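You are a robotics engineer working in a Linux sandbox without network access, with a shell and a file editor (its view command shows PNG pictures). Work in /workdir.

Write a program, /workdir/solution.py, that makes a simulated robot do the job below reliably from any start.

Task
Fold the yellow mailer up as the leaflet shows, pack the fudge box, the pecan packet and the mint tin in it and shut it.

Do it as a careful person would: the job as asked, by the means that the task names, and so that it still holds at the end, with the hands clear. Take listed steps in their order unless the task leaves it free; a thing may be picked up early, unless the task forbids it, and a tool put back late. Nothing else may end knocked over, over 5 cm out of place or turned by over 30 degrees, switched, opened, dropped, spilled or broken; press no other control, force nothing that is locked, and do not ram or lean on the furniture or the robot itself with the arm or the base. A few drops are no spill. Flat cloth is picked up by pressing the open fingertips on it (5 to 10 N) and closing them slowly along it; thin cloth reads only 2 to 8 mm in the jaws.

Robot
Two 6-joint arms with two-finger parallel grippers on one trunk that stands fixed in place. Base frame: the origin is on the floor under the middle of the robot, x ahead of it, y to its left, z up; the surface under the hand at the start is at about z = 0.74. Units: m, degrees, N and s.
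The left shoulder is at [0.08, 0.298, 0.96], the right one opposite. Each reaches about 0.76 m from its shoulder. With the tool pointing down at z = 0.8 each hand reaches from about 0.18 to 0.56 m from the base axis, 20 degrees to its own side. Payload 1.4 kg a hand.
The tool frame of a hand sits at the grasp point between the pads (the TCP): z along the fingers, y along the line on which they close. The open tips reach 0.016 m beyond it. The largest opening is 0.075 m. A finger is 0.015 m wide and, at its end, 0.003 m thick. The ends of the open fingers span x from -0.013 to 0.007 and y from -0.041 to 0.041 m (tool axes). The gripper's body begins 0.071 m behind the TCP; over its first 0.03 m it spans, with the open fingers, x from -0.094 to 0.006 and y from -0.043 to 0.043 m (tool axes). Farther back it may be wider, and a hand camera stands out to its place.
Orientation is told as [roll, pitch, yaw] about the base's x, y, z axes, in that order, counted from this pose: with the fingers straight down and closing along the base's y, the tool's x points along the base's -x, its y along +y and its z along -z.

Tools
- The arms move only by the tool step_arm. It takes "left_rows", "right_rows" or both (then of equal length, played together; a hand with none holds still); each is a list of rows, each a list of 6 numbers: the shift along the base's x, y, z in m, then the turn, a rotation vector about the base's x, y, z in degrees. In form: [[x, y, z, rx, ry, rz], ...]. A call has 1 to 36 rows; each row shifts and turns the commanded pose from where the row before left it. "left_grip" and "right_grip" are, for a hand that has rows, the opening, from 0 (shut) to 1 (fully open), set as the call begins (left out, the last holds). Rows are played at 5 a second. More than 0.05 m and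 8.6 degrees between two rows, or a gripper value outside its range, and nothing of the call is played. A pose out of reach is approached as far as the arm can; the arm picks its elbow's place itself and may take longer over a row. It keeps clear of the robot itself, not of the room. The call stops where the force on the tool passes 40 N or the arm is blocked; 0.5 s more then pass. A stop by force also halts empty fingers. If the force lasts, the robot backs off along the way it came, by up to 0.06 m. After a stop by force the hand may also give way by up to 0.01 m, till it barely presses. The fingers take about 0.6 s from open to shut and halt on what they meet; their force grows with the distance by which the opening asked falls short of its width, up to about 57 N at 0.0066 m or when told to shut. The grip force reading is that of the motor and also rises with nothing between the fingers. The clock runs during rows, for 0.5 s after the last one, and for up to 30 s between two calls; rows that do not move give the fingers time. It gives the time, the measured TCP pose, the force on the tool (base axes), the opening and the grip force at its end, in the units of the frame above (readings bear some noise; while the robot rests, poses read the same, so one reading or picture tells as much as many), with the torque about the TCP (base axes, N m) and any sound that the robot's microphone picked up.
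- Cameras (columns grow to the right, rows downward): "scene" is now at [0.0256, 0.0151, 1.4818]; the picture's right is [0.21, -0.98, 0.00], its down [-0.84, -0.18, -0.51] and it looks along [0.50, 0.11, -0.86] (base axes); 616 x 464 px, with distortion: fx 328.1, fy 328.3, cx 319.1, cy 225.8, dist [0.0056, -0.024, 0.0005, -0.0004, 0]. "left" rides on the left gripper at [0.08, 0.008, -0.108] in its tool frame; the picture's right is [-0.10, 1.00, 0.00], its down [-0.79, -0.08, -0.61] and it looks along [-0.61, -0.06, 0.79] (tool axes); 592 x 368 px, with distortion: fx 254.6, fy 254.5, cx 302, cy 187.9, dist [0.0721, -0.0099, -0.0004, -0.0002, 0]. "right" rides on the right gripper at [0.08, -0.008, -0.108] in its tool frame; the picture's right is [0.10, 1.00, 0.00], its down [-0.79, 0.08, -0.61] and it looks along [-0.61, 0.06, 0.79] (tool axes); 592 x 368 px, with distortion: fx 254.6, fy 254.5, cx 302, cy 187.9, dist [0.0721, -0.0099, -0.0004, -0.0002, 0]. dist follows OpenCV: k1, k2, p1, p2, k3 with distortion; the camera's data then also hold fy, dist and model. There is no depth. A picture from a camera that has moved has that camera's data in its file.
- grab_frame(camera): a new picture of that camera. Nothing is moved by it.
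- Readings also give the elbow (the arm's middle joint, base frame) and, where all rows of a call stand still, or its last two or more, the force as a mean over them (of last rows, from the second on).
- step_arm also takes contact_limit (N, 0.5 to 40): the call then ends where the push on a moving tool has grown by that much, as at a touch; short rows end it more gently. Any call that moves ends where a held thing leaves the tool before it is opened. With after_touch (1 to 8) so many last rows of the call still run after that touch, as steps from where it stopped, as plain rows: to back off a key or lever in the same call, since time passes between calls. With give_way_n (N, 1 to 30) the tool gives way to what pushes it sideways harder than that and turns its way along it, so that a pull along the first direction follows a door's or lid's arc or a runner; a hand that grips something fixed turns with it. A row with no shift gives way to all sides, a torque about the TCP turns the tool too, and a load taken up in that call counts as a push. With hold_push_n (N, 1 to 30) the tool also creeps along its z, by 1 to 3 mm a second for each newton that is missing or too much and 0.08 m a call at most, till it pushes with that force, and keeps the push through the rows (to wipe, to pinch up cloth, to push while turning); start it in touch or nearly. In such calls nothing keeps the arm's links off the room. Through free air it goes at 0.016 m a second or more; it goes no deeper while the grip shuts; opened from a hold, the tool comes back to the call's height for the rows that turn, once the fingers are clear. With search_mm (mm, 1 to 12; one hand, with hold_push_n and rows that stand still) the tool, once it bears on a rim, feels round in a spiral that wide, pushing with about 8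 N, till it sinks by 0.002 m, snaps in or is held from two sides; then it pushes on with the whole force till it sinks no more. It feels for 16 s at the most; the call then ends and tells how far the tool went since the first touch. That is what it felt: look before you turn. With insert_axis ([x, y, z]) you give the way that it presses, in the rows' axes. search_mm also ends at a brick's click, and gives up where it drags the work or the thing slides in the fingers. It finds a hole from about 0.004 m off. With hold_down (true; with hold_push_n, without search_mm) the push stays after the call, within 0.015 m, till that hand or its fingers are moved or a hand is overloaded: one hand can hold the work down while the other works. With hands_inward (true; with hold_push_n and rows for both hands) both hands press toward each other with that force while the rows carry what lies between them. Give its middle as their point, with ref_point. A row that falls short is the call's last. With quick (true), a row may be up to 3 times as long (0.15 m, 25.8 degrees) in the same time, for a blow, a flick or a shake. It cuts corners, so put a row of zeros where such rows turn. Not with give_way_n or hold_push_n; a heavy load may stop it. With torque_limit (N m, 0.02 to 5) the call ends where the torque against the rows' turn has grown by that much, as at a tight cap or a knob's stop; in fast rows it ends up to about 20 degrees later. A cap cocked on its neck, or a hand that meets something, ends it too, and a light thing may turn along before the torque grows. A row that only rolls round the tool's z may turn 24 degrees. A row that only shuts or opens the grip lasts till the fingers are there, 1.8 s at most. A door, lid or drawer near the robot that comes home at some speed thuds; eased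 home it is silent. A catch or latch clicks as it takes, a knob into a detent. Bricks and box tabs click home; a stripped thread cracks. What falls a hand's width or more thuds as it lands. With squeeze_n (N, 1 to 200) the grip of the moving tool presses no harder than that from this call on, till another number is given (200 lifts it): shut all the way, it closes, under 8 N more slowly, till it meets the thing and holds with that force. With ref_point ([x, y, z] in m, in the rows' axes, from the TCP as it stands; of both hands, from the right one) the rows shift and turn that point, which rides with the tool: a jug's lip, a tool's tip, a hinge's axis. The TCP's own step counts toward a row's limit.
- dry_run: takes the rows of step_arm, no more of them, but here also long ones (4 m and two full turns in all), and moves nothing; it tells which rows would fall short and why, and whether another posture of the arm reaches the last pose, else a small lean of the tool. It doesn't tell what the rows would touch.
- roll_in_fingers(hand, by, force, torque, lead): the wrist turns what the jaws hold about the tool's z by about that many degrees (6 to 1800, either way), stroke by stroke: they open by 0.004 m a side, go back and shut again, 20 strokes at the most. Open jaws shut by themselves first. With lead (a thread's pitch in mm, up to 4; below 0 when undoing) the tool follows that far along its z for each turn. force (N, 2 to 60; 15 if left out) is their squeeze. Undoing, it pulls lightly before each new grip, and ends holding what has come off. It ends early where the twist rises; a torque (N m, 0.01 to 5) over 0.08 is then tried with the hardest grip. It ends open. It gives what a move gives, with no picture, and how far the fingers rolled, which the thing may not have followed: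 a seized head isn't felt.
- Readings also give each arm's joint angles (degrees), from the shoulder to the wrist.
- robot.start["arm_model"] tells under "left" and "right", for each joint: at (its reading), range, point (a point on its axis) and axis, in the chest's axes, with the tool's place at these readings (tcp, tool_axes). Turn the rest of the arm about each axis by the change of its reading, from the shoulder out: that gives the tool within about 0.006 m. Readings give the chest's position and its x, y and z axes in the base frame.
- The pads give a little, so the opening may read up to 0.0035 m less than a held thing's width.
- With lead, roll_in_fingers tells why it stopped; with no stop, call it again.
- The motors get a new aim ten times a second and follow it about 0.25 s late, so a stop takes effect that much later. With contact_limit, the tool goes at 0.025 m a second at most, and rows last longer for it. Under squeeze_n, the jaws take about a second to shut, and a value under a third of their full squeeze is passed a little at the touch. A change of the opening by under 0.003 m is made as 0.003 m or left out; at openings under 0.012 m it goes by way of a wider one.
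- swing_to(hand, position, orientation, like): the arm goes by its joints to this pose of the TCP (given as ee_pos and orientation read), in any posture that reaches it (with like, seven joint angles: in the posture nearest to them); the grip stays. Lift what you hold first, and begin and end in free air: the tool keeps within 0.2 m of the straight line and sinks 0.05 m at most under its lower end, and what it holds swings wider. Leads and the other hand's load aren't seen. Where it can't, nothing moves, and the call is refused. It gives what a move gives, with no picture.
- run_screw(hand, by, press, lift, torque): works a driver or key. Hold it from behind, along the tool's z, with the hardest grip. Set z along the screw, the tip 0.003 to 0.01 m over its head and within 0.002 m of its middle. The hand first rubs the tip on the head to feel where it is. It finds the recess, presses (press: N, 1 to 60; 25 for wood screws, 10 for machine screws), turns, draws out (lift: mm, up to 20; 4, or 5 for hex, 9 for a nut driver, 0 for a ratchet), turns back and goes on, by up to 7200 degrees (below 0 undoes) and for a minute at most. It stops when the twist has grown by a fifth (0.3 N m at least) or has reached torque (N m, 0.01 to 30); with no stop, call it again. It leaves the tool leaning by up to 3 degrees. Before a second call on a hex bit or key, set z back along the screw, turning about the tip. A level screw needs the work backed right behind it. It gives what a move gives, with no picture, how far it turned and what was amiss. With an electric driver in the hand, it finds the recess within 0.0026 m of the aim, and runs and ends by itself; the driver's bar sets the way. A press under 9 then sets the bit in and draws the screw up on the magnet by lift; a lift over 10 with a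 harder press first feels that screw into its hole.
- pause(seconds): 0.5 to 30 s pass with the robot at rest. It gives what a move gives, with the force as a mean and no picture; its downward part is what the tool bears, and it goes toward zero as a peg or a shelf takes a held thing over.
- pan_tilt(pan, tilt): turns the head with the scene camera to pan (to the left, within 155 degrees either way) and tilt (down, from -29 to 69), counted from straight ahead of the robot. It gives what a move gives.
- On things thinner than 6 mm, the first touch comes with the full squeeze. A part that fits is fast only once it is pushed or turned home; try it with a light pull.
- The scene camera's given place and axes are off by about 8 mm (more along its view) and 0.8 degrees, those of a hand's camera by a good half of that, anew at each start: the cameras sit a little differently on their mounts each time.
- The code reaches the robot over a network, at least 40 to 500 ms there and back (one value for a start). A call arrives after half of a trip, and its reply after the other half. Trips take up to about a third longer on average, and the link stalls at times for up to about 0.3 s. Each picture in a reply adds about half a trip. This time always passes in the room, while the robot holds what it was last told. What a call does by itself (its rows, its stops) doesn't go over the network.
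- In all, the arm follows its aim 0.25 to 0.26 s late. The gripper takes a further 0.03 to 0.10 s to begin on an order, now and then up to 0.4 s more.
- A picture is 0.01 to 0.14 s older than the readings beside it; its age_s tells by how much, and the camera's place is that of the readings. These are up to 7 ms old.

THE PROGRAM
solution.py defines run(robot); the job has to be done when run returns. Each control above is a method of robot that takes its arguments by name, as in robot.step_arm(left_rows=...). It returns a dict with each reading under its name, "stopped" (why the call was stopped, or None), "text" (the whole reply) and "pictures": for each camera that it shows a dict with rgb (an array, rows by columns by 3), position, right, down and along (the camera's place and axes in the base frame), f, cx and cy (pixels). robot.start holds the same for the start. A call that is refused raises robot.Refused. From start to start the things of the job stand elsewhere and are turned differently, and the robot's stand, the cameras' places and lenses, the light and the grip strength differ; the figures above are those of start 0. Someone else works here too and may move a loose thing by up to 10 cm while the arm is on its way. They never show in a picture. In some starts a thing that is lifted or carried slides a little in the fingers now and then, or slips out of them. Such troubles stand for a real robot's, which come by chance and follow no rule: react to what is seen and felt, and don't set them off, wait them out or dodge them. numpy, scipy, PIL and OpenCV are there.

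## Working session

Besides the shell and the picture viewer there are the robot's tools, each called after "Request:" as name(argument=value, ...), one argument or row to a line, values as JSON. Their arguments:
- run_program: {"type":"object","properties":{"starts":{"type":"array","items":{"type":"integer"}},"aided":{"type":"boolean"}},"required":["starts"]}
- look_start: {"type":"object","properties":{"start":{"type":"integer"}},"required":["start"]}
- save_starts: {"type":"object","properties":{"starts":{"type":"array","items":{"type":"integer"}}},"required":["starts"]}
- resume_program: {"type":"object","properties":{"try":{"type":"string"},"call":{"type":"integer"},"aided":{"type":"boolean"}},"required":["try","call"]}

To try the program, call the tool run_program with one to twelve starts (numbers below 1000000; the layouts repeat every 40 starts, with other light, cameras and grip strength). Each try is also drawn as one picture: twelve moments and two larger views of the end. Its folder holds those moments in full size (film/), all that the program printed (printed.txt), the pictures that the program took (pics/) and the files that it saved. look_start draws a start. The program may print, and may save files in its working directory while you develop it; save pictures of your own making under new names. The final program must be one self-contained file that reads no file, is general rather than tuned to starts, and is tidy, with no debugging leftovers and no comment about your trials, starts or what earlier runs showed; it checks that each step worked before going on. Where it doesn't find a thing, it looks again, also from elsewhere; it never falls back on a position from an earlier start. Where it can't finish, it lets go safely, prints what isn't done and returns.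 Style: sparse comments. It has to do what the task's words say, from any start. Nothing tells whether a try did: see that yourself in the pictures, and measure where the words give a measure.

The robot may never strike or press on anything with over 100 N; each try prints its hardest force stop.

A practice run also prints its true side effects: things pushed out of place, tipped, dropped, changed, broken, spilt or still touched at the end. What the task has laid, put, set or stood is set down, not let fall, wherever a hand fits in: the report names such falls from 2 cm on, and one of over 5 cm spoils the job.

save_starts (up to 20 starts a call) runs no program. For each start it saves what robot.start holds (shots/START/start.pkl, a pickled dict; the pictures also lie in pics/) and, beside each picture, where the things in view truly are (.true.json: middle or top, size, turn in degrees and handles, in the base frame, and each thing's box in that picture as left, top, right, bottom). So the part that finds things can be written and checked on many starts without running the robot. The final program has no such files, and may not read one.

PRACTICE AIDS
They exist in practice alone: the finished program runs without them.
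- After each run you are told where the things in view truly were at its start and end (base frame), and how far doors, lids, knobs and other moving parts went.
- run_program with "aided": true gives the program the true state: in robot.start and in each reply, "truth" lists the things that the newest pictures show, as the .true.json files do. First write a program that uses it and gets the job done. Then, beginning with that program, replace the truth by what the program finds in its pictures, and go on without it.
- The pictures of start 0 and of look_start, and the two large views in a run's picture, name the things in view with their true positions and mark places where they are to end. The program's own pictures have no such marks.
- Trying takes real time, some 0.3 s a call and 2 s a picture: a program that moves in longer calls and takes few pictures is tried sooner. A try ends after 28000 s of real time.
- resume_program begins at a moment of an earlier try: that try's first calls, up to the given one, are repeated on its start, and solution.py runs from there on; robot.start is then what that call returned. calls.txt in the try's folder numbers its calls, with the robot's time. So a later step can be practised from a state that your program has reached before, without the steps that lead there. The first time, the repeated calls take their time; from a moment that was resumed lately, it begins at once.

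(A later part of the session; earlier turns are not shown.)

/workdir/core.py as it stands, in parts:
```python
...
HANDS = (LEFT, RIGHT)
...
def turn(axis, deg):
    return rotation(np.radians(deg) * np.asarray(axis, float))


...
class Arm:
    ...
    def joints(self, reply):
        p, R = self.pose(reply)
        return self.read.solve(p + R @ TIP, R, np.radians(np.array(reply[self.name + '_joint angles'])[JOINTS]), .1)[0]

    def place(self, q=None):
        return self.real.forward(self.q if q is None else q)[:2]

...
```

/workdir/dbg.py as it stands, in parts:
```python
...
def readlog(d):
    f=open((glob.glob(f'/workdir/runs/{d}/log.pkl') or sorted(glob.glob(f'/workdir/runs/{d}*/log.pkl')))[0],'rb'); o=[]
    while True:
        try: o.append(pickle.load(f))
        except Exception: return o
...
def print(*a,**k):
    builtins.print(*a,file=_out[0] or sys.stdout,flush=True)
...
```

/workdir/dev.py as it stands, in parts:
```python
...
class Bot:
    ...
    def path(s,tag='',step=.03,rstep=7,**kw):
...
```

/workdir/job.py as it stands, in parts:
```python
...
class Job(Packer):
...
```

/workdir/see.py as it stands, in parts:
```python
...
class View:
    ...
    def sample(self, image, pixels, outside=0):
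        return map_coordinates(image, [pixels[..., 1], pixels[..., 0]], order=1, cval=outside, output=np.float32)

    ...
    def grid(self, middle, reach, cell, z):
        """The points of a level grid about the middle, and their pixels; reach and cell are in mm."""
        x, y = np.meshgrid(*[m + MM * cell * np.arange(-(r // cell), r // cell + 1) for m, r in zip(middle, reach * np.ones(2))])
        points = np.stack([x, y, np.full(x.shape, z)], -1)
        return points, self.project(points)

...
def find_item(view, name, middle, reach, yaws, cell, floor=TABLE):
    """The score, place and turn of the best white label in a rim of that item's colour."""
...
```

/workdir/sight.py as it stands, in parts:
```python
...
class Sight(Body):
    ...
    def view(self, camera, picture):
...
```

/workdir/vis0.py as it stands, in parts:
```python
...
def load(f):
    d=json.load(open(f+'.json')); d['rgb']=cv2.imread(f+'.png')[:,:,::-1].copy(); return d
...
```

```bash
cd /workdir && cat tmp/lev.py; python3 tmp/lev.py 105_start1 105_start2 105_start6 105_start10 105_start5 105_start11 105_start17 105_start22 2>&1 | cut -c1-170 | head -90
```

```text
import sys; sys.path.insert(0,'/workdir')
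from dbg import *
for run in sys.argv[1:]:
    L=readlog(run); S=[e for e in L if e['name']=='step_arm']; print(run); cnt=0
    for i,e in enumerate(S):
        if e['args'].get('squeeze_n')!=8: continue
        h=[h for h in HANDS if h+'_rows' in e['args']][0]
        def st(e):
            d=e['d']; a=d['arm'][h]; return a.place(a.joints(d['reply'])),a.place(),d['reply'][h+'_grip_width'],d['reply'][h+'_gripper_force']
        (f0,c0,w0,_),(f1,c1,w1,g1),(f2,c2,w2,g2)=st(S[i-1]),st(e),st(S[i+1])
        y=c2[1][:,1]; s=-np.sign(y[2]); inw=s*c0[1][:,1]
        roll=lambda p: np.degrees(np.arcsin(-s*p[1][2,1]))
        cnt+=1
        if cnt<(5 if 'start1' in run[-6:] else 0) or 'start1'!=run[-6:] or e['n'] in range(180,210):
          print(f"  {e['n']} {h[0]} cmd {roll(c0):.1f} felt {roll(f0):.1f} after {roll(f1):.1f} shift {(f1[0]-f0[0])@inw*1e3:.0f} w {w0*1e3:.0f}>{w1*1e3:.1f}/{g1:.0f}>{w2*1e3:.1f}/{g2:.0f} target {e['args'][h+'_grip']*75:.0f}",'' if g2>2 else 'MISS')
105_start1
  78 r cmd -3.1 felt -2.3 after -1.2 shift 0 w 64>55.0/10>34.8/0 target 36 MISS
  85 r cmd -4.4 felt -3.0 after -1.8 shift -1 w 64>51.7/10>45.5/11 target 36 
  89 r cmd -4.4 felt -1.8 after -1.9 shift 7 w 64>45.0/19>45.0/6 target 36 
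  114 l cmd -3.1 felt -2.0 after -2.3 shift 5 w 63>52.0/9>36.0/0 target 36 MISS
  183 l cmd -2.7 felt -0.5 after 0.7 shift -5 w 75>50.5/2>51.2/0 target 51 MISS
  190 l cmd -4.0 felt -2.1 after 0.4 shift -8 w 74>50.3/2>49.3/0 target 51 MISS
  197 l cmd -1.4 felt 0.6 after 0.9 shift -1 w 75>52.0/3>50.5/0 target 51 MISS
  204 l cmd -5.2 felt -3.0 after -0.4 shift -8 w 74>50.5/0>49.5/0 target 51 MISS
105_start2
  97 r cmd -2.7 felt 0.9 after -1.3 shift 10 w 75>62.0/8>60.3/11 target 53 
  101 r cmd -2.7 felt 2.1 after -1.5 shift 16 w 75>58.7/6>58.5/6 target 53 
  154 r cmd -3.1 felt -1.5 after -1.8 shift 5 w 64>50.4/5>35.4/0 target 36 MISS
  161 r cmd -4.4 felt -2.1 after -2.0 shift -2 w 64>45.1/5>42.7/9 target 36 
  165 r cmd -4.4 felt -1.8 after -2.6 shift 5 w 65>46.6/5>44.0/8 target 36 
  199 l cmd -2.7 felt -1.9 after -1.9 shift 0 w 75>70.8/5>62.0/5 target 51 
  203 l cmd -2.7 felt -1.0 after -1.8 shift 6 w 75>60.9/7>60.9/7 target 51 
  248 r cmd -2.7 felt -1.4 after -1.4 shift 2 w 75>70.4/5>61.6/10 target 51 
  252 r cmd -2.7 felt -0.2 after -1.2 shift 6 w 75>61.2/6>61.2/6 target 51 
105_start6
  78 r cmd -3.1 felt -1.7 after -1.5 shift 1 w 64>57.2/6>35.6/0 target 36 MISS
  85 r cmd -4.4 felt -2.2 after -2.2 shift 0 w 64>49.4/5>42.6/10 target 36 
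  89 r cmd -4.4 felt -1.7 after -2.4 shift 6 w 64>44.6/12>43.2/5 target 36 
  126 l cmd -3.1 felt -2.0 after -2.5 shift 5 w 64>52.2/5>45.8/5 target 36 
  130 l cmd -3.1 felt -1.9 after -2.6 shift 7 w 64>45.6/9>45.2/8 target 36 
  199 l cmd -2.7 felt -1.0 after 0.6 shift -6 w 75>51.6/4>49.8/0 target 51 MISS
  206 l cmd -4.0 felt -1.7 after -1.5 shift -4 w 75>61.4/5>61.4/5 target 51 
  210 l cmd -4.0 felt -1.1 after -1.6 shift 5 w 75>61.6/7>61.4/6 target 51 
  255 r cmd -2.7 felt -0.9 after 0.7 shift -6 w 75>52.4/3>51.2/0 target 51 MISS
  262 r cmd -4.0 felt -1.6 after -1.5 shift -3 w 75>60.0/9>60.0/9 target 51 
  266 r cmd -4.0 felt -1.2 after -1.5 shift 4 w 75>61.2/9>61.2/9 target 51 
105_start10
  97 r cmd -3.1 felt -2.3 after -1.8 shift 2 w 64>44.2/5>41.4/6 target 36 
  101 r cmd -3.1 felt -0.5 after -0.7 shift 7 w 64>40.0/7>40.0/7 target 36 
  163 r cmd -3.1 felt -2.1 after -2.5 shift 5 w 64>55.4/8>37.8/0 target 36 MISS
  170 r cmd -4.4 felt -2.7 after -2.5 shift 0 w 64>48.7/3>44.0/8 target 36 
  174 r cmd -4.4 felt -2.6 after -3.0 shift 5 w 64>45.4/9>45.1/6 target 36 
  208 l cmd -2.7 felt -1.5 after -1.4 shift -1 w 75>67.2/6>61.3/9 target 51 
  212 l cmd -2.7 felt -1.2 after -1.6 shift 5 w 75>61.9/6>61.6/6 target 51 
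  257 r cmd -2.7 felt -1.2 after 0.6 shift -7 w 74>51.2/2>50.1/0 target 51 MISS
  264 r cmd -4.0 felt -2.2 after -1.5 shift -4 w 74>60.5/6>60.5/6 target 51 
  268 r cmd -4.0 felt -1.1 after -1.4 shift 3 w 75>59.4/9>59.4/8 target 51 
105_start5
  78 r cmd -3.1 felt -2.3 after -2.4 shift 5 w 64>53.8/9>35.4/0 target 36 MISS
  85 r cmd -4.4 felt -2.9 after -2.6 shift -0 w 64>52.2/6>43.4/6 target 36 
  89 r cmd -4.4 felt -2.3 after -2.5 shift 5 w 64>42.2/10>41.8/6 target 36 
  127 r cmd -3.1 felt -2.0 after -1.8 shift 4 w 64>46.7/6>45.0/8 target 36 
  131 r cmd -3.1 felt -1.2 after -2.5 shift 8 w 64>46.7/8>44.0/10 target 36 
  200 l cmd -2.7 felt -1.2 after -1.1 shift -1 w 75>67.5/6>61.6/10 target 51 
  204 l cmd -2.7 felt -0.9 after -1.2 shift 5 w 74>61.4/12>61.4/12 target 51 
  249 r cmd -2.7 felt -1.3 after -1.4 shift 2 w 75>70.4/8>63.4/3 target 51 
  253 r cmd -2.7 felt -0.7 after -1.5 shift 6 w 75>62.1/9>61.6/7 target 51 
105_start11
  114 r cmd -2.7 felt -2.0 after -1.6 shift 0 w 75>66.7/7>51.8/0 target 53 MISS
  121 r cmd -4.0 felt -2.3 after -2.1 shift -1 w 74>67.5/6>61.0/7 target 53 
  125 r cmd -4.0 felt -1.7 after -2.5 shift 5 w 75>60.2/6>56.4/10 target 53 
  185 l cmd -3.1 felt -2.1 after -2.2 shift 4 w 64>55.4/6>37.0/0 target 36 MISS
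  192 l cmd -4.4 felt -2.5 after -2.4 shift -1 w 64>50.0/5>44.6/9 target 36 
  196 l cmd -4.4 felt -2.3 after -2.9 shift 6 w 64>47.0/8>43.7/8 target 36 
  230 l cmd -2.7 felt -1.5 after -1.6 shift 0 w 75>70.5/6>62.1/7 target 51 
  234 l cmd -2.7 felt -0.5 after -1.3 shift 6 w 75>61.0/8>61.0/8 target 51 
  279 r cmd -2.7 felt -1.9 after -1.7 shift -0 w 75>66.4/7>60.8/9 target 51 
  283 r cmd -2.7 felt -1.1 after -1.9 shift 6 w 74>61.6/9>61.3/7 target 51 
105_start17
  78 l cmd -3.1 felt -1.7 after -1.8 shift 3 w 64>57.0/8>34.6/0 target 36 MISS
  85 l cmd -4.4 felt -1.9 after -2.1 shift 4 w 64>53.1/9>36.8/0 target 36 MISS
  92 l cmd -1.8 felt -0.5 after -1.1 shift 4 w 64>56.6/9>44.9/9 target 36 
  96 l cmd -1.8 felt 0.2 after -1.2 shift 7 w 64>46.9/7>44.1/8 target 36 
  135 r cmd -3.1 felt -2.2 after -2.3 shift 4 w 64>56.1/9>37.9/0 target 36 MISS
  142 r cmd -4.4 felt -2.6 after -2.5 shift 1 w 64>53.5/7>45.4/10 target 36 
  146 r cmd -4.4 felt -2.5 after -3.0 shift 5 w 64>46.5/9>45.9/5 target 36 
  180 l cmd -2.7 felt -1.9 after -2.0 shift 1 w 75>70.6/5>62.3/8 target 51 
  184 l cmd -2.7 felt -0.8 after -2.1 shift 6 w 75>61.6/8>61.5/7 target 51 
  229 r cmd -2.7 felt -1.4 after -1.3 shift -0 w 74>66.9/6>51.9/0 target 51 MISS
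  236 r cmd -4.0 felt -2.6 after -1.7 shift -3 w 74>55.6/7>55.4/7 target 51 
  240 r cmd -4.0 felt -1.3 after -1.6 shift 3 w 74>56.0/7>55.9/6 target 51 
105_start22
  62 l cmd -3.1 felt -2.1 after -2.3 shift 1 w 64>56.7/8>37.8/0 target 36 MISS
  69 l cmd -4.4 felt -2.5 after -2.5 shift -1 w 64>53.3/10>35.7/0 target 36 MISS
  76 l cmd -1.8 felt -1.6 after -1.8 shift 4 w 65>58.0/7>46.2/7 target 36 
  80 l cmd -1.8 felt -0.1 after -0.8 shift 7 w 64>46.6/9>46.0/5 target 36 
  105 l cmd -3.1 felt -1.7 after -1.8 shift 4 w 64>47.7/9>44.3/9 target 36 
  109 l cmd -3.1 felt -1.4 after -2.0 shift 7 w 64>47.0/7>44.3/11 target 36 
  184 l cmd -2.7 felt -1.4 after 0.0 shift -5 w 74>51.2/1>50.4/0 target 51 MISS
  191 l cmd -4.0 felt -2.1 after -1.8 shift -0 w 75>67.6/7>61.3/8 target 51 
  195 l cmd -4.0 felt -1.8 after -1.9 shift 5 w 75>60.9/8>60.9/8 target 51 
  240 r cmd -2.7 felt -1.1 after 0.6 shift -6 w 74>51.2/1>50.4/0 target 51 MISS
  247 r cmd -4.0 felt -1.9 after -1.6 shift -3 w 75>63.8/6>61.5/11 target 51 
  251 r cmd -4.0 felt -1.4 after -1.4 shift 4 w 74>58.8/9>58.8/9 target 51 
```

```bash
cd /workdir && cat > tmp/lev2.py <<'E'
import sys; sys.path.insert(0,'/workdir')
from dbg import *
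for run in sys.argv[1:]:
    L=readlog(run); S=[e for e in L if e['name']=='step_arm']; print(run)
    for i,e in enumerate(S):
        if e['args'].get('squeeze_n')!=8: continue
        h=[h for h in HANDS if h+'_rows' in e['args']][0]
        if abs(e['args'][h+'_grip']*75-51)>1: continue
        o=f"  {e['n']} {h[0]} "
        for k in (i-2,i-1,i,i+1):
            d=S[k]['d']; a=d['arm'][h]; t,R=a.place(a.joints(d['reply'])); w=d['reply'][h+'_grip_width']
            tr=[x for x in d['reply']['truth'] if x['name']=='yellow mailer']
            T,RR=d['t'],d['R']
            if tr: T=d['gauge'][0]+d['gauge'][1]@[*tr[0]['centre'][:2],.74]; RR=d['gauge'][1]@turn(Z,tr[0]['yaw'])
            f=[RR.T@(t+s*w/2*R[:,1]-T)*1e3 for s in(-1,1)]; f.sort(key=lambda p:abs(p[0]))
            o+=f"({abs(f[0][0])-165.1:.1f},{f[0][2]:.1f}|{abs(f[1][0])-228:.1f},{f[1][2]:.1f})"+('' if tr else '?')+f"g{d['reply'][h+'_gripper_force']:.0f} "
        print(o,f'y{f[1][1]:.0f}','' if d['reply'][h+'_gripper_force']>2 else 'MISS')
E
python3 tmp/lev2.py 105_start1 105_start2 105_start6 105_start10 105_start5 105_start11 105_start17 105_start22
```

```text
105_start1
  183 l (-4.3,2.3|6.3,15.6)g0 (-2.1,4.5|9.7,3.8)g0 (14.9,3.0|2.5,3.7)g2 (9.3,5.9|-17.2,41.9)g0  y-25 MISS
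  190 l (-3.6,2.5|7.1,15.4)g0 (-1.5,6.1|10.0,3.4)g0 (18.9,3.0|6.2,3.3)g2 (13.2,5.6|-14.9,40.5)g0  y-26 MISS
  197 l (-4.3,2.6|6.3,15.4)g0 (-2.5,3.2|9.3,4.0)g0 (10.2,3.2|-0.7,3.9)g3 (5.0,5.4|-21.4,40.3)g0  y-25 MISS
  204 l (-3.1,2.4|7.3,15.3)g0 (-1.3,7.1|9.8,3.3)g0 (18.7,3.6|6.3,3.3)g0 (13.6,6.2|-14.5,41.2)g0  y-25 MISS
  232 l (-5.8,2.6|4.8,15.8)g0 (-3.9,5.2|7.9,4.1)g0 (13.4,3.1|2.5,3.8)g2 (7.6,5.7|-19.0,41.1)g0  y-26 MISS
  239 l (-4.3,2.6|6.1,15.5)g0 (-2.8,5.9|8.7,3.6)g0 (17.4,3.4|5.3,3.7)g1 (12.1,5.7|-15.9,40.7)g0  y-27 MISS
  246 l (-3.9,2.6|6.5,15.6)g0 (-1.8,3.1|9.5,3.9)g0 (9.7,3.1|-2.2,3.8)g2 (4.6,5.4|-22.2,39.7)g0  y-27 MISS
  253 l (-5.9,2.6|4.5,15.6)g0 (-4.0,7.7|7.1,3.5)g0 (14.2,4.2|3.8,3.4)g0 (9.2,5.8|-17.0,41.9)g0  y-26 MISS
  281 l (-8.0,2.5|2.4,15.6)g0 (-6.2,5.5|5.0,3.8)g0 (13.3,2.9|1.4,3.6)g3 (7.0,5.5|-20.4,40.4)g0  y-26 MISS
  288 l (-3.2,2.5|7.2,15.6)g0 (-2.0,5.2|9.5,3.4)g0 (16.2,3.2|5.8,3.6)g2 (11.3,5.6|-15.8,41.8)g0  y-29 MISS
  295 l (-5.9,2.3|4.8,14.9)g0 (-4.8,3.4|7.0,3.9)g0 (8.8,2.9|-2.9,3.7)g2 (3.3,5.4|-23.3,39.7)g0  y-26 MISS
  302 l (-6.3,2.4|4.4,15.2)g0 (-4.5,7.2|7.0,3.5)g0 (16.9,3.7|4.0,3.4)g0 (11.1,5.5|-17.3,40.6)g0  y-26 MISS
  330 l (-4.2,2.6|6.4,15.8)g0 (-2.3,4.4|9.5,3.8)g0 (14.0,2.8|1.8,3.5)g2 (8.1,5.6|-19.7,40.3)g0  y-25 MISS
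  337 l (-3.9,2.7|6.7,15.6)g0 (-2.1,5.4|9.7,3.7)g0 (17.8,3.2|6.4,3.7)g3 (12.2,5.9|-15.5,41.3)g0  y-24 MISS
  344 l (-5.5,2.7|5.2,15.3)g0 (-4.0,3.9|7.7,4.1)g0 (9.3,3.1|-2.6,3.8)g2 (4.5,5.4|-22.5,39.9)g0  y-25 MISS
  351 l (-4.7,2.5|5.8,15.2)g0 (-2.7,7.7|8.5,3.5)g0 (17.9,4.4|5.5,3.8)g0 (11.9,5.9|-16.2,41.0)g0  y-25 MISS
  379 l (-7.4,2.6|3.0,15.6)g0 (-5.5,5.2|5.8,3.7)g0 (14.1,3.1|2.2,3.7)g3 (8.6,5.4|-18.6,40.1)g0  y-27 MISS
  386 l (-3.7,2.7|6.8,15.5)g0 (-1.8,6.1|9.7,3.7)g0 (18.3,3.1|6.4,3.5)g2 (12.7,5.7|-15.3,40.8)g0  y-26 MISS
  393 l (-4.7,2.6|5.4,15.3)g0 (-3.0,3.6|8.2,3.9)g0 (10.7,2.9|-1.4,3.6)g3 (4.6,5.3|-22.5,39.4)g0  y-28 MISS
  400 l (-2.5,2.7|8.2,15.6)g0 (-0.4,7.3|11.1,3.3)g0 (21.0,3.6|7.9,3.3)g0 (15.2,5.5|-11.9,42.0)g0  y-27 MISS
105_start2
  199 l (-4.1,2.1|6.6,15.3)g0 (-3.1,2.8|9.0,0.3)g0 (-1.4,2.5|6.5,0.2)g5 (2.1,4.0|-14.7,45.3)g5  y-29 
  203 l (2.8,3.7|-5.9,54.6)g0 (6.8,2.6|18.7,1.4)g0 (7.8,2.6|5.8,0.7)g7 (2.2,4.5|-15.8,45.7)g7  y-31 
  248 r (-3.1,0.9|7.1,14.3)g0 (-0.8,2.0|11.0,0.1)g1 (-0.4,2.0|7.0,0.3)g5 (2.4,4.1|-14.8,45.3)g10  y-27 
  252 r (2.4,3.8|-6.3,54.7)g0 (6.4,2.1|18.3,1.9)g0 (7.2,1.9|5.5,0.7)g6 (1.3,3.3|-16.5,44.5)g6  y-27 
105_start6
  199 l (-6.0,6.6|4.7,19.8)g0 (-4.2,8.2|7.5,6.9)g0 (13.1,6.3|1.8,6.9)g4 (8.1,10.0|-19.5,45.0)g0  y-32 MISS
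  206 l (-4.5,6.7|6.3,19.7)g0 (-3.1,6.8|8.6,4.6)g0 (7.4,6.2|5.9,4.5)g5 (1.7,10.7|-16.6,53.0)g5  y-34 
  210 l (2.8,10.2|-6.9,62.0)g0 (5.9,6.1|17.8,4.6)g0 (6.8,6.2|5.5,4.5)g7 (1.3,10.7|-17.2,53.0)g6  y-34 
  255 r (-6.5,5.2|4.2,18.5)g0 (-4.1,7.5|7.8,6.4)g0 (12.8,6.1|2.3,6.8)g3 (7.3,8.2|-19.3,44.2)g0  y-28 MISS
  262 r (-3.2,5.2|7.6,18.3)g0 (-1.7,6.3|10.2,4.2)g0 (8.4,5.5|5.5,4.0)g9 (2.5,9.9|-16.8,51.1)g9  y-28 
  266 r (2.5,9.2|-6.9,60.6)g0 (5.6,5.9|17.7,4.3)g0 (6.0,5.7|4.3,4.1)g9 (0.5,9.6|-18.1,51.8)g9  y-28 
105_start10
  208 l (-5.7,5.3|5.0,18.7)g0 (-4.8,5.4|7.1,3.3)g0 (-0.6,4.9|3.6,3.2)g6 (-0.6,9.2|-18.6,51.0)g9  y-33 
  212 l (0.2,8.4|-8.8,59.4)g0 (2.8,5.1|14.9,3.5)g0 (3.6,4.8|2.6,3.2)g6 (-1.4,8.8|-19.6,51.1)g6  y-34 
  257 r (-5.2,4.2|5.2,17.3)g0 (-3.9,6.8|7.3,5.2)g0 (14.7,4.6|3.0,5.1)g2 (9.8,7.2|-17.5,42.5)g0  y-27 MISS
  264 r (-3.7,4.1|7.2,16.8)g0 (-2.6,5.7|8.9,2.8)g0 (8.0,4.4|5.6,2.8)g6 (2.9,8.5|-16.1,50.2)g6  y-28 
  268 r (3.4,7.4|-6.1,58.9)g0 (5.3,4.2|17.4,2.7)g0 (8.2,4.3|4.7,2.9)g9 (3.8,9.3|-16.0,50.1)g8  y-28 
105_start5
  200 l (-6.1,5.6|4.7,18.8)g0 (-4.1,5.5|7.6,4.0)g0 (0.4,5.2|5.0,3.9)g6 (0.5,9.7|-17.1,51.4)g10  y-25 
  204 l (1.4,8.7|-8.1,59.6)g0 (5.0,5.2|16.4,4.1)g0 (5.0,5.2|3.5,4.0)g12 (-0.3,9.4|-18.4,51.4)g12  y-25 
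  249 r (-3.4,5.9|6.7,19.1)g0 (-1.7,5.7|10.0,4.1)g0 (-1.4,5.2|6.1,3.6)g8 (-0.5,9.3|-16.4,51.8)g3  y-29 
  253 r (2.5,8.6|-6.9,59.9)g0 (6.2,5.2|18.2,4.2)g0 (7.0,5.4|6.2,3.7)g9 (1.0,9.0|-16.9,51.1)g7  y-37 
105_start11
  230 l (-4.4,2.8|6.0,16.0)g0 (-3.4,2.4|8.5,0.5)g0 (-1.6,2.4|6.0,0.5)g6 (3.1,6.2|-13.9,48.0)g7  y-27 
  234 l (3.6,5.5|-5.6,56.6)g0 (6.8,2.3|18.6,1.7)g0 (6.9,2.7|5.0,1.3)g8 (3.1,6.6|-15.5,48.5)g8  y-29 
  279 r (-4.5,3.3|5.8,16.8)g0 (-3.7,3.8|8.1,1.3)g0 (0.5,3.7|4.0,1.7)g7 (1.7,5.2|-16.3,46.1)g9  y-33 
  283 r (1.5,3.7|-7.4,54.3)g0 (3.6,3.3|15.2,1.8)g0 (4.0,3.4|2.7,1.4)g9 (-0.9,4.1|-18.6,45.5)g7  y-34 
105_start17
  180 l (-3.6,3.8|7.1,17.1)g0 (-2.0,3.7|10.0,1.3)g0 (-2.2,3.9|5.5,1.5)g5 (-0.1,5.4|-16.4,46.8)g8  y-32 
  184 l (0.6,5.0|-7.5,55.1)g0 (4.8,3.8|16.8,2.7)g0 (4.9,4.0|3.6,1.7)g8 (-0.6,4.9|-17.9,46.2)g7  y-33 
  229 r (-2.3,3.4|7.8,16.7)g0 (-1.1,3.2|10.3,1.4)g0 (3.0,2.8|6.9,1.3)g6 (2.4,5.9|-21.7,40.4)g0  y-23 MISS
  236 r (-1.8,3.4|8.7,16.0)g0 (-0.3,4.8|11.1,1.5)g0 (13.4,3.1|6.0,1.5)g7 (6.4,10.8|-16.2,48.8)g7  y-27 
  240 r (3.5,6.4|-5.5,56.8)g0 (7.0,3.2|18.6,1.5)g0 (12.6,3.1|5.7,1.5)g7 (5.5,10.6|-16.7,49.0)g6  y-27 
105_start22
  184 l (-7.7,2.9|3.0,16.1)g0 (-6.4,5.0|5.1,3.2)g0 (10.4,3.2|-1.3,3.2)g1 (5.1,4.7|-21.8,40.0)g0  y-32 MISS
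  191 l (-4.5,2.9|6.3,16.0)g0 (-2.8,3.5|9.0,0.8)g0 (0.3,2.8|4.9,0.7)g7 (1.1,6.2|-17.1,48.2)g8  y-31 
  195 l (1.8,5.5|-7.6,57.0)g0 (4.5,3.1|16.6,0.8)g0 (5.7,2.8|3.6,0.8)g8 (1.4,6.1|-17.4,48.1)g8  y-32 
  240 r (-4.7,4.8|5.5,17.9)g0 (-3.3,6.5|7.8,5.1)g0 (14.3,4.9|2.6,5.4)g1 (9.5,8.7|-17.6,44.2)g0  y-26 MISS
  247 r (-4.3,4.8|6.5,17.7)g0 (-3.1,5.3|8.8,2.8)g0 (5.1,4.6|6.0,2.8)g6 (2.2,9.4|-15.7,51.3)g11  y-26 
  251 r (3.5,8.9|-6.3,60.3)g0 (6.6,4.4|18.2,2.6)g0 (8.9,4.3|4.8,2.9)g9 (4.1,11.3|-16.4,52.1)g9  y-28 
```

```bash
cd /workdir && cat > tmp/lev3.py <<'E'
import sys; sys.path.insert(0,'/workdir')
from dbg import *
import steps
for run in sys.argv[1:]:
    L=readlog(run); S=[e for e in L if e['name']=='step_arm']
    for i,e in enumerate(S):
        if e['args'].get('squeeze_n')!=8: continue
        h=[h for h in HANDS if h+'_rows' in e['args']][0]
        g=e['args'][h+'_grip']*75
        if abs(g-51)<1: continue
        if S[i-2]['args'].get(h+'_grip'): continue
        ax,c0,c1=(0,90,138.3) if g<40 else (1,54,119)
        o=f"{run[-7:]} {e['n']} {h[0]}{ax} "
        for k in (i-1,i,i+1):
            d=S[k]['d']; a=d['arm'][h]; t,R=a.place(a.joints(d['reply'])); w=d['reply'][h+'_grip_width']
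            tr=[x for x in d['reply']['truth'] if x['name']=='yellow mailer']
            T,RR=d['t'],d['R']
            if tr: T=d['gauge'][0]+d['gauge'][1]@[*tr[0]['centre'][:2],.74]; RR=d['gauge'][1]@turn(Z,tr[0]['yaw'])
            f=[RR.T@(t+s*w/2*R[:,1]-T)*1e3 for s in(-1,1)]; f.sort(key=lambda p:abs(p[ax]))
            o+=f"({abs(f[0][ax])-c0:.1f},{f[0][2]:.1f}|{abs(f[1][ax])-c1:.1f},{f[1][2]:.1f})"+('' if tr else '?')+f"g{d['reply'][h+'_gripper_force']:.0f} "
        print(o,f'y{f[1][1-ax]:.0f}','' if d['reply'][h+'_gripper_force']>2 else 'MISS')
E
python3 tmp/lev3.py 105_start{1,2,6,10,5,11,17,22,25} 104_start{5,11,17,22}
```

```text
_start1 78 r0 (-5.9,5.8|10.2,3.2)g0 (-5.5,3.8|1.2,2.6)g10 (-3.2,8.3|-25.4,31.3)g0  y85 MISS
_start1 85 r0 (-5.3,5.9|9.8,2.6)g0 (-2.3,3.7|1.1,2.1)g10 (-2.6,8.6|-17.6,39.6)g11  y87 
_start1 114 l0 (-1.3,5.0|13.4,2.9)g0 (-2.9,5.7|0.7,3.6)g9 (-3.5,4.1|-24.8,27.9)g0  y-80 MISS
_start1 121 l0 (-5.1,5.7|10.3,3.0)g0 (-7.4,6.3|0.2,3.9)g5 (-2.6,4.8|-16.8,35.0)g8  y-80 
_start2 97 r1 (10.2,10.9|19.8,12.0)g0 (5.6,3.4|2.6,2.0)g8 (-1.7,3.5|-21.5,43.5)g11  y44 
_start2 154 r0 (-1.2,1.5|15.0,-0.2)g0 (-1.7,1.6|0.3,-0.0)g5 (-2.4,1.2|-24.0,24.4)g0  y78 MISS
_start2 161 r0 (-6.8,2.2|9.0,-0.2)g0 (3.7,1.7|0.5,0.1)g5 (-1.7,3.3|-18.3,31.9)g9  y81 
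_start6 78 r0 (-5.7,6.6|9.8,4.8)g0 (-4.8,5.9|4.1,4.4)g6 (-0.1,9.7|-21.7,33.3)g0  y80 MISS
_start6 85 r0 (-1.0,7.4|15.1,4.9)g0 (2.1,6.4|3.1,4.5)g5 (0.4,12.1|-16.9,41.2)g10  y78 
_start6 126 l0 (-2.3,10.4|13.4,8.2)g0 (-5.0,10.9|-1.2,8.7)g5 (-2.7,9.5|-17.3,40.6)g5  y-80 
start10 97 r0 (-4.0,6.3|11.4,3.8)g0 (4.1,7.2|0.0,5.8)g5 (-1.2,9.2|-19.6,37.8)g6  y-88 
start10 163 r0 (-4.8,5.8|11.3,3.4)g0 (-6.7,6.6|0.4,4.1)g8 (-3.9,5.7|-23.8,30.7)g0  y78 MISS
start10 170 r0 (-7.1,6.1|8.9,3.1)g0 (-0.7,6.6|-0.4,4.5)g3 (-1.2,7.3|-17.1,37.0)g8  y78 
_start5 78 r0 (-5.8,8.0|10.0,5.4)g0 (-7.5,8.5|-2.0,6.2)g9 (-4.5,6.7|-26.1,29.9)g0  y82 MISS
_start5 85 r0 (-8.7,8.6|6.7,5.3)g0 (-5.8,8.6|-2.0,6.2)g6 (-4.0,9.2|-20.0,38.2)g6  y83 
_start5 127 r0 (-3.0,9.2|12.7,7.0)g0 (-0.9,9.6|-2.5,8.2)g6 (-4.5,9.3|-19.9,40.0)g8  y-80 
start11 114 r1 (-1.8,2.7|8.2,0.1)g0 (0.6,2.8|2.2,0.9)g7 (-0.7,3.5|-27.0,37.9)g0  y-39 MISS
start11 121 r1 (-4.6,2.9|4.5,-0.1)g0 (0.1,2.8|2.6,0.3)g6 (3.1,3.5|-17.4,45.2)g7  y-43 
start11 185 l0 (-6.0,4.4|10.2,2.0)g0 (-7.5,4.4|-0.4,2.2)g6 (-5.7,4.5|-26.1,28.8)g0  y80 MISS
start11 192 l0 (-9.2,4.5|6.1,1.7)g0 (-3.0,4.6|-1.4,2.4)g5 (-1.2,5.2|-16.8,35.5)g9  y79 
start17 78 l0 (-4.9,4.6|10.4,2.7)g0 (-6.9,4.8|1.8,3.0)g8 (-7.0,6.3|-29.3,29.1)g0  y-81 MISS
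start17 85 l0 (-2.9,4.8|13.2,2.6)g0 (-3.3,4.7|1.4,2.8)g9 (-4.5,5.9|-25.5,30.6)g0  y-77 MISS
start17 92 l0 (-6.2,4.5|9.2,3.9)g0 (-6.6,4.7|1.7,3.6)g9 (-0.4,7.1|-15.4,37.3)g9  y-76 
start17 135 r0 (-4.9,4.7|11.3,2.3)g0 (-8.0,5.0|-0.2,2.7)g9 (-4.3,4.3|-24.2,29.4)g0  y79 MISS
start17 142 r0 (-6.9,5.4|8.3,2.5)g0 (-5.3,5.5|-0.2,3.1)g7 (-2.4,4.7|-17.1,35.2)g10  y80 
start22 62 l0 (-8.1,2.7|7.4,0.4)g0 (-6.4,3.0|1.9,0.8)g8 (-4.0,4.8|-23.8,29.7)g0  y83 MISS
start22 69 l0 (-8.3,2.9|7.0,0.2)g0 (-3.5,2.8|1.4,0.5)g10 (2.5,5.3|-19.3,29.3)g0  y83 MISS
start22 76 l0 (-5.6,3.3|10.8,1.5)g0 (-8.2,3.1|1.5,1.3)g7 (0.0,5.2|-13.8,36.0)g7  y83 
start22 105 l0 (-1.3,5.8|14.3,3.8)g0 (0.6,6.2|-0.1,4.6)g9 (-2.0,7.2|-17.9,37.3)g9  y-79 
start25 96 r0 (-6.4,9.5|9.9,6.6)g0 (-8.5,9.9|-3.1,7.6)g9 (-5.4,6.6|-25.2,31.4)g0  y-83 MISS
start25 103 r0 (-7.4,11.2|7.4,6.6)g0 (0.8,10.1|-0.7,7.4)g8 (-2.7,8.0|-19.3,37.5)g6  y-80 
start11 70 r0 (-3.3,5.0|12.3,2.8)g0 (-3.7,4.5|0.4,2.7)g9 (-0.0,5.7|-15.5,36.2)g10  y76 
start17 70 l0 (-3.9,4.5|11.6,2.7)g0 (-6.0,4.7|1.1,2.9)g9 (-2.7,6.2|-24.3,29.6)g0  y-80 MISS
start17 77 l0 (-5.2,4.7|10.7,2.4)g0 (-2.8,4.7|0.7,2.7)g7 (-1.2,6.4|-15.9,37.3)g6  y-78 
start17 106 l0 (-4.3,5.3|11.9,3.4)g0 (-7.8,5.6|-0.9,3.7)g6 (-3.0,7.0|-17.7,36.9)g10  y-78 
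start17 149 r0 (-5.3,4.6|10.9,2.2)g0 (-7.2,5.3|0.5,2.9)g8 (-4.5,4.1|-24.3,29.1)g0  y80 MISS
start17 156 r0 (-8.5,5.0|6.9,2.1)g0 (-0.9,5.4|0.3,3.2)g4 (-1.8,6.6|-19.1,35.8)g10  y80 
```

```bash
cd /workdir && cat > tmp/pk.py <<'E'
import sys; sys.path.insert(0,'/workdir')
from dbg import *
from job import *
for run in sys.argv[1:]:
    L=readlog(run); txt=open(f'/workdir/runs/{run}/dbg.txt').read()
    m=re.search(r'\[(\d+)\] \d+s STEP pack',txt)
    if not m: continue
    n0=int(m[1]); m=re.search(r'\[(\d+)\] \d+s STEP fold_wings',txt); n1=int(m[1]) if m else 9999
    ns=sorted({int(x) for x in re.findall(r'\[(\d+)\] item',txt) if n0<int(x)<=n1})[:12]
    for n in ns:
        e=[e for e in L if e['n']==n and e['name']=='grab_frame']
        if not e or e[0]['args']['camera']!='scene': continue
        j=Job.__new__(Job); j.__dict__.update(e[0]['d']); j.backdrop=0
        v=j.view('scene',pickle.load(open(f'/workdir/runs/{run}/p{n:03d}_scene.pkl','rb')))
        o=f'{run} {n} '; fl=2.7
        for name,size in ITEMS.items():
            sc,mid,yaw=find_item(v,name,j.t,(26,60),range(0,180,10),2,TABLE+MM*fl); fl+=size[2]
            px=v.grid(mid,15,3,TABLE+MM*fl)[1]
            o+=f"{name[:5]} {sc:.2f} y{(v.sample(v.share,px)>.42).mean():.2f} s{np.median(v.sample(v.share,px)):.2f} | "
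        print(o,[(t['name'][:5],round(t['centre'][2],3)) for t in j.reply['truth'] if t['name'] in ITEMS and np.linalg.norm(t['centre'][:2]-j.t[:2])<.06])
E
python3 tmp/pk.py 105_start{2,6,10,5,11} | cut -c1-170
```

```text
105_start2 388 fudge 0.41 y1.00 s0.62 | pecan -0.00 y0.88 s0.55 | mint  -0.00 y0.87 s0.56 |  []
105_start2 389 fudge 0.39 y1.00 s0.62 | pecan -0.00 y0.88 s0.55 | mint  -0.00 y0.84 s0.56 |  []
105_start2 390 fudge 0.40 y1.00 s0.62 | pecan -0.00 y0.88 s0.56 | mint  -0.00 y0.87 s0.56 |  []
105_start2 410 fudge 0.68 y0.12 s0.32 | pecan -0.00 y0.88 s0.51 | mint  -0.00 y0.87 s0.52 |  [('pecan', 0.751)]
105_start2 413 fudge 0.66 y0.12 s0.32 | pecan -0.00 y0.82 s0.52 | mint  -0.00 y0.81 s0.53 |  [('pecan', 0.751)]
105_start2 414 fudge 0.65 y0.12 s0.33 | pecan -0.00 y0.86 s0.51 | mint  -0.00 y0.83 s0.52 |  [('pecan', 0.751)]
105_start2 429 fudge 0.65 y0.12 s0.32 | pecan -0.00 y0.86 s0.51 | mint  -0.00 y0.86 s0.52 |  [('pecan', 0.751)]
105_start6 384 fudge 0.45 y1.00 s0.67 | pecan -0.00 y1.00 s0.65 | mint  -0.00 y1.00 s0.65 |  []
105_start6 385 fudge 0.45 y1.00 s0.67 | pecan -0.00 y1.00 s0.65 | mint  -0.00 y1.00 s0.65 |  []
105_start6 386 fudge 0.44 y1.00 s0.67 | pecan -0.00 y1.00 s0.65 | mint  -0.00 y1.00 s0.66 |  []
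105_start6 406 fudge 0.84 y0.36 s0.34 | pecan 0.85 y0.12 s0.31 | mint  -0.00 y1.00 s0.66 |  [('pecan', 0.751)]
105_start6 407 fudge 0.84 y0.36 s0.33 | pecan 0.85 y0.13 s0.31 | mint  -0.00 y1.00 s0.65 |  [('pecan', 0.751)]
105_start6 408 fudge 0.86 y0.36 s0.34 | pecan 0.85 y0.12 s0.30 | mint  -0.00 y0.99 s0.66 |  [('pecan', 0.751)]
105_start6 428 fudge 0.84 y0.21 s0.07 | pecan -0.00 y0.91 s0.61 | mint  -0.00 y0.95 s0.64 |  [('pecan', 0.751), ('mint ', 0.768)]
105_start6 431 fudge 0.87 y0.22 s0.08 | pecan -0.00 y0.93 s0.60 | mint  -0.00 y0.96 s0.64 |  [('pecan', 0.751), ('mint ', 0.768)]
105_start6 432 fudge 0.87 y0.21 s0.07 | pecan -0.00 y0.92 s0.61 | mint  -0.00 y0.93 s0.64 |  [('pecan', 0.751), ('mint ', 0.768)]
105_start10 398 fudge 0.39 y1.00 s0.67 | pecan -0.00 y0.91 s0.59 | mint  -0.00 y0.93 s0.62 |  []
105_start10 399 fudge 0.40 y1.00 s0.67 | pecan -0.00 y0.88 s0.59 | mint  -0.00 y0.94 s0.61 |  []
105_start10 405 fudge 0.41 y1.00 s0.67 | pecan -0.00 y0.93 s0.58 | mint  -0.00 y0.97 s0.62 |  []
105_start10 421 fudge 0.40 y1.00 s0.67 | pecan -0.00 y0.93 s0.59 | mint  -0.00 y0.98 s0.61 |  []
105_start10 441 fudge 0.72 y0.45 s0.31 | pecan -0.00 y0.85 s0.52 | mint  -0.00 y0.88 s0.58 |  [('fudge', 0.752)]
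105_start10 442 fudge 0.71 y0.45 s0.32 | pecan -0.00 y0.87 s0.51 | mint  -0.00 y0.93 s0.58 |  [('fudge', 0.752)]
105_start10 443 fudge 0.72 y0.45 s0.32 | pecan -0.00 y0.88 s0.52 | mint  -0.00 y0.91 s0.58 |  [('fudge', 0.752)]
105_start10 463 fudge 0.99 y0.00 s0.23 | pecan 1.87 y0.00 s0.20 | mint  -0.00 y0.67 s0.57 |  [('pecan', 0.769)]
105_start10 464 fudge 0.96 y0.00 s0.23 | pecan 1.87 y0.00 s0.20 | mint  -0.00 y0.72 s0.57 |  [('pecan', 0.769)]
105_start5 377 fudge 0.29 y0.98 s0.67 | pecan -0.00 y1.00 s0.65 | mint  -0.00 y1.00 s0.65 |  []
105_start5 378 fudge 0.31 y0.98 s0.67 | pecan -0.00 y1.00 s0.65 | mint  -0.00 y1.00 s0.65 |  []
105_start5 398 fudge 0.60 y0.00 s0.21 | pecan -0.00 y0.97 s0.63 | mint  -0.00 y1.00 s0.63 |  [('fudge', 0.752)]
105_start5 399 fudge 0.60 y0.00 s0.20 | pecan -0.00 y0.97 s0.64 | mint  -0.00 y1.00 s0.64 |  [('fudge', 0.752)]
105_start5 400 fudge 0.59 y0.00 s0.20 | pecan -0.00 y0.97 s0.63 | mint  -0.00 y1.00 s0.64 |  [('fudge', 0.752)]
105_start5 420 fudge 0.85 y0.00 s0.14 | pecan 1.24 y0.00 s0.14 | mint  -0.00 y0.94 s0.62 |  [('fudge', 0.752), ('pecan', 0.769)]
105_start5 421 fudge 0.84 y0.00 s0.14 | pecan 1.24 y0.00 s0.14 | mint  -0.00 y0.94 s0.61 |  [('fudge', 0.752), ('pecan', 0.769)]
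105_start5 422 fudge 0.84 y0.00 s0.13 | pecan 1.24 y0.00 s0.14 | mint  -0.00 y0.96 s0.62 |  [('fudge', 0.752), ('pecan', 0.769)]
105_start5 442 fudge 1.00 y0.00 s-0.01 | pecan -0.00 y0.83 s0.59 | mint  1.85 y0.00 s-0.02 |  [('pecan', 0.769), ('mint ', 0.786)]
105_start11 395 fudge 0.35 y1.00 s0.68 | pecan -0.00 y0.99 s0.64 | mint  -0.00 y0.99 s0.65 |  []
105_start11 396 fudge 0.38 y1.00 s0.66 | pecan -0.00 y0.99 s0.64 | mint  -0.00 y0.99 s0.66 |  []
105_start11 416 fudge 0.64 y0.83 s0.63 | pecan -0.00 y1.00 s0.63 | mint  -0.00 y0.99 s0.65 |  [('fudge', 0.752)]
105_start11 417 fudge 0.66 y0.46 s0.33 | pecan -0.00 y1.00 s0.65 | mint  -0.00 y1.00 s0.65 |  [('fudge', 0.752)]
105_start11 418 fudge 0.72 y0.46 s0.33 | pecan -0.00 y0.99 s0.64 | mint  -0.00 y0.99 s0.66 |  [('fudge', 0.752)]
105_start11 438 fudge 0.82 y0.00 s0.20 | pecan 2.07 y0.00 s0.18 | mint  -0.00 y0.99 s0.64 |  [('fudge', 0.752), ('pecan', 0.769)]
105_start11 439 fudge 0.81 y0.00 s0.20 | pecan 2.10 y0.00 s0.19 | mint  -0.00 y0.99 s0.64 |  [('fudge', 0.752), ('pecan', 0.769)]
105_start11 440 fudge 0.79 y0.00 s0.19 | pecan 2.09 y0.00 s0.18 | mint  -0.00 y0.99 s0.64 |  [('fudge', 0.752), ('pecan', 0.769)]
105_start11 456 fudge 0.82 y0.00 s0.19 | pecan 2.10 y0.00 s0.18 | mint  -0.00 y1.00 s0.64 |  [('pecan', 0.769)]
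```

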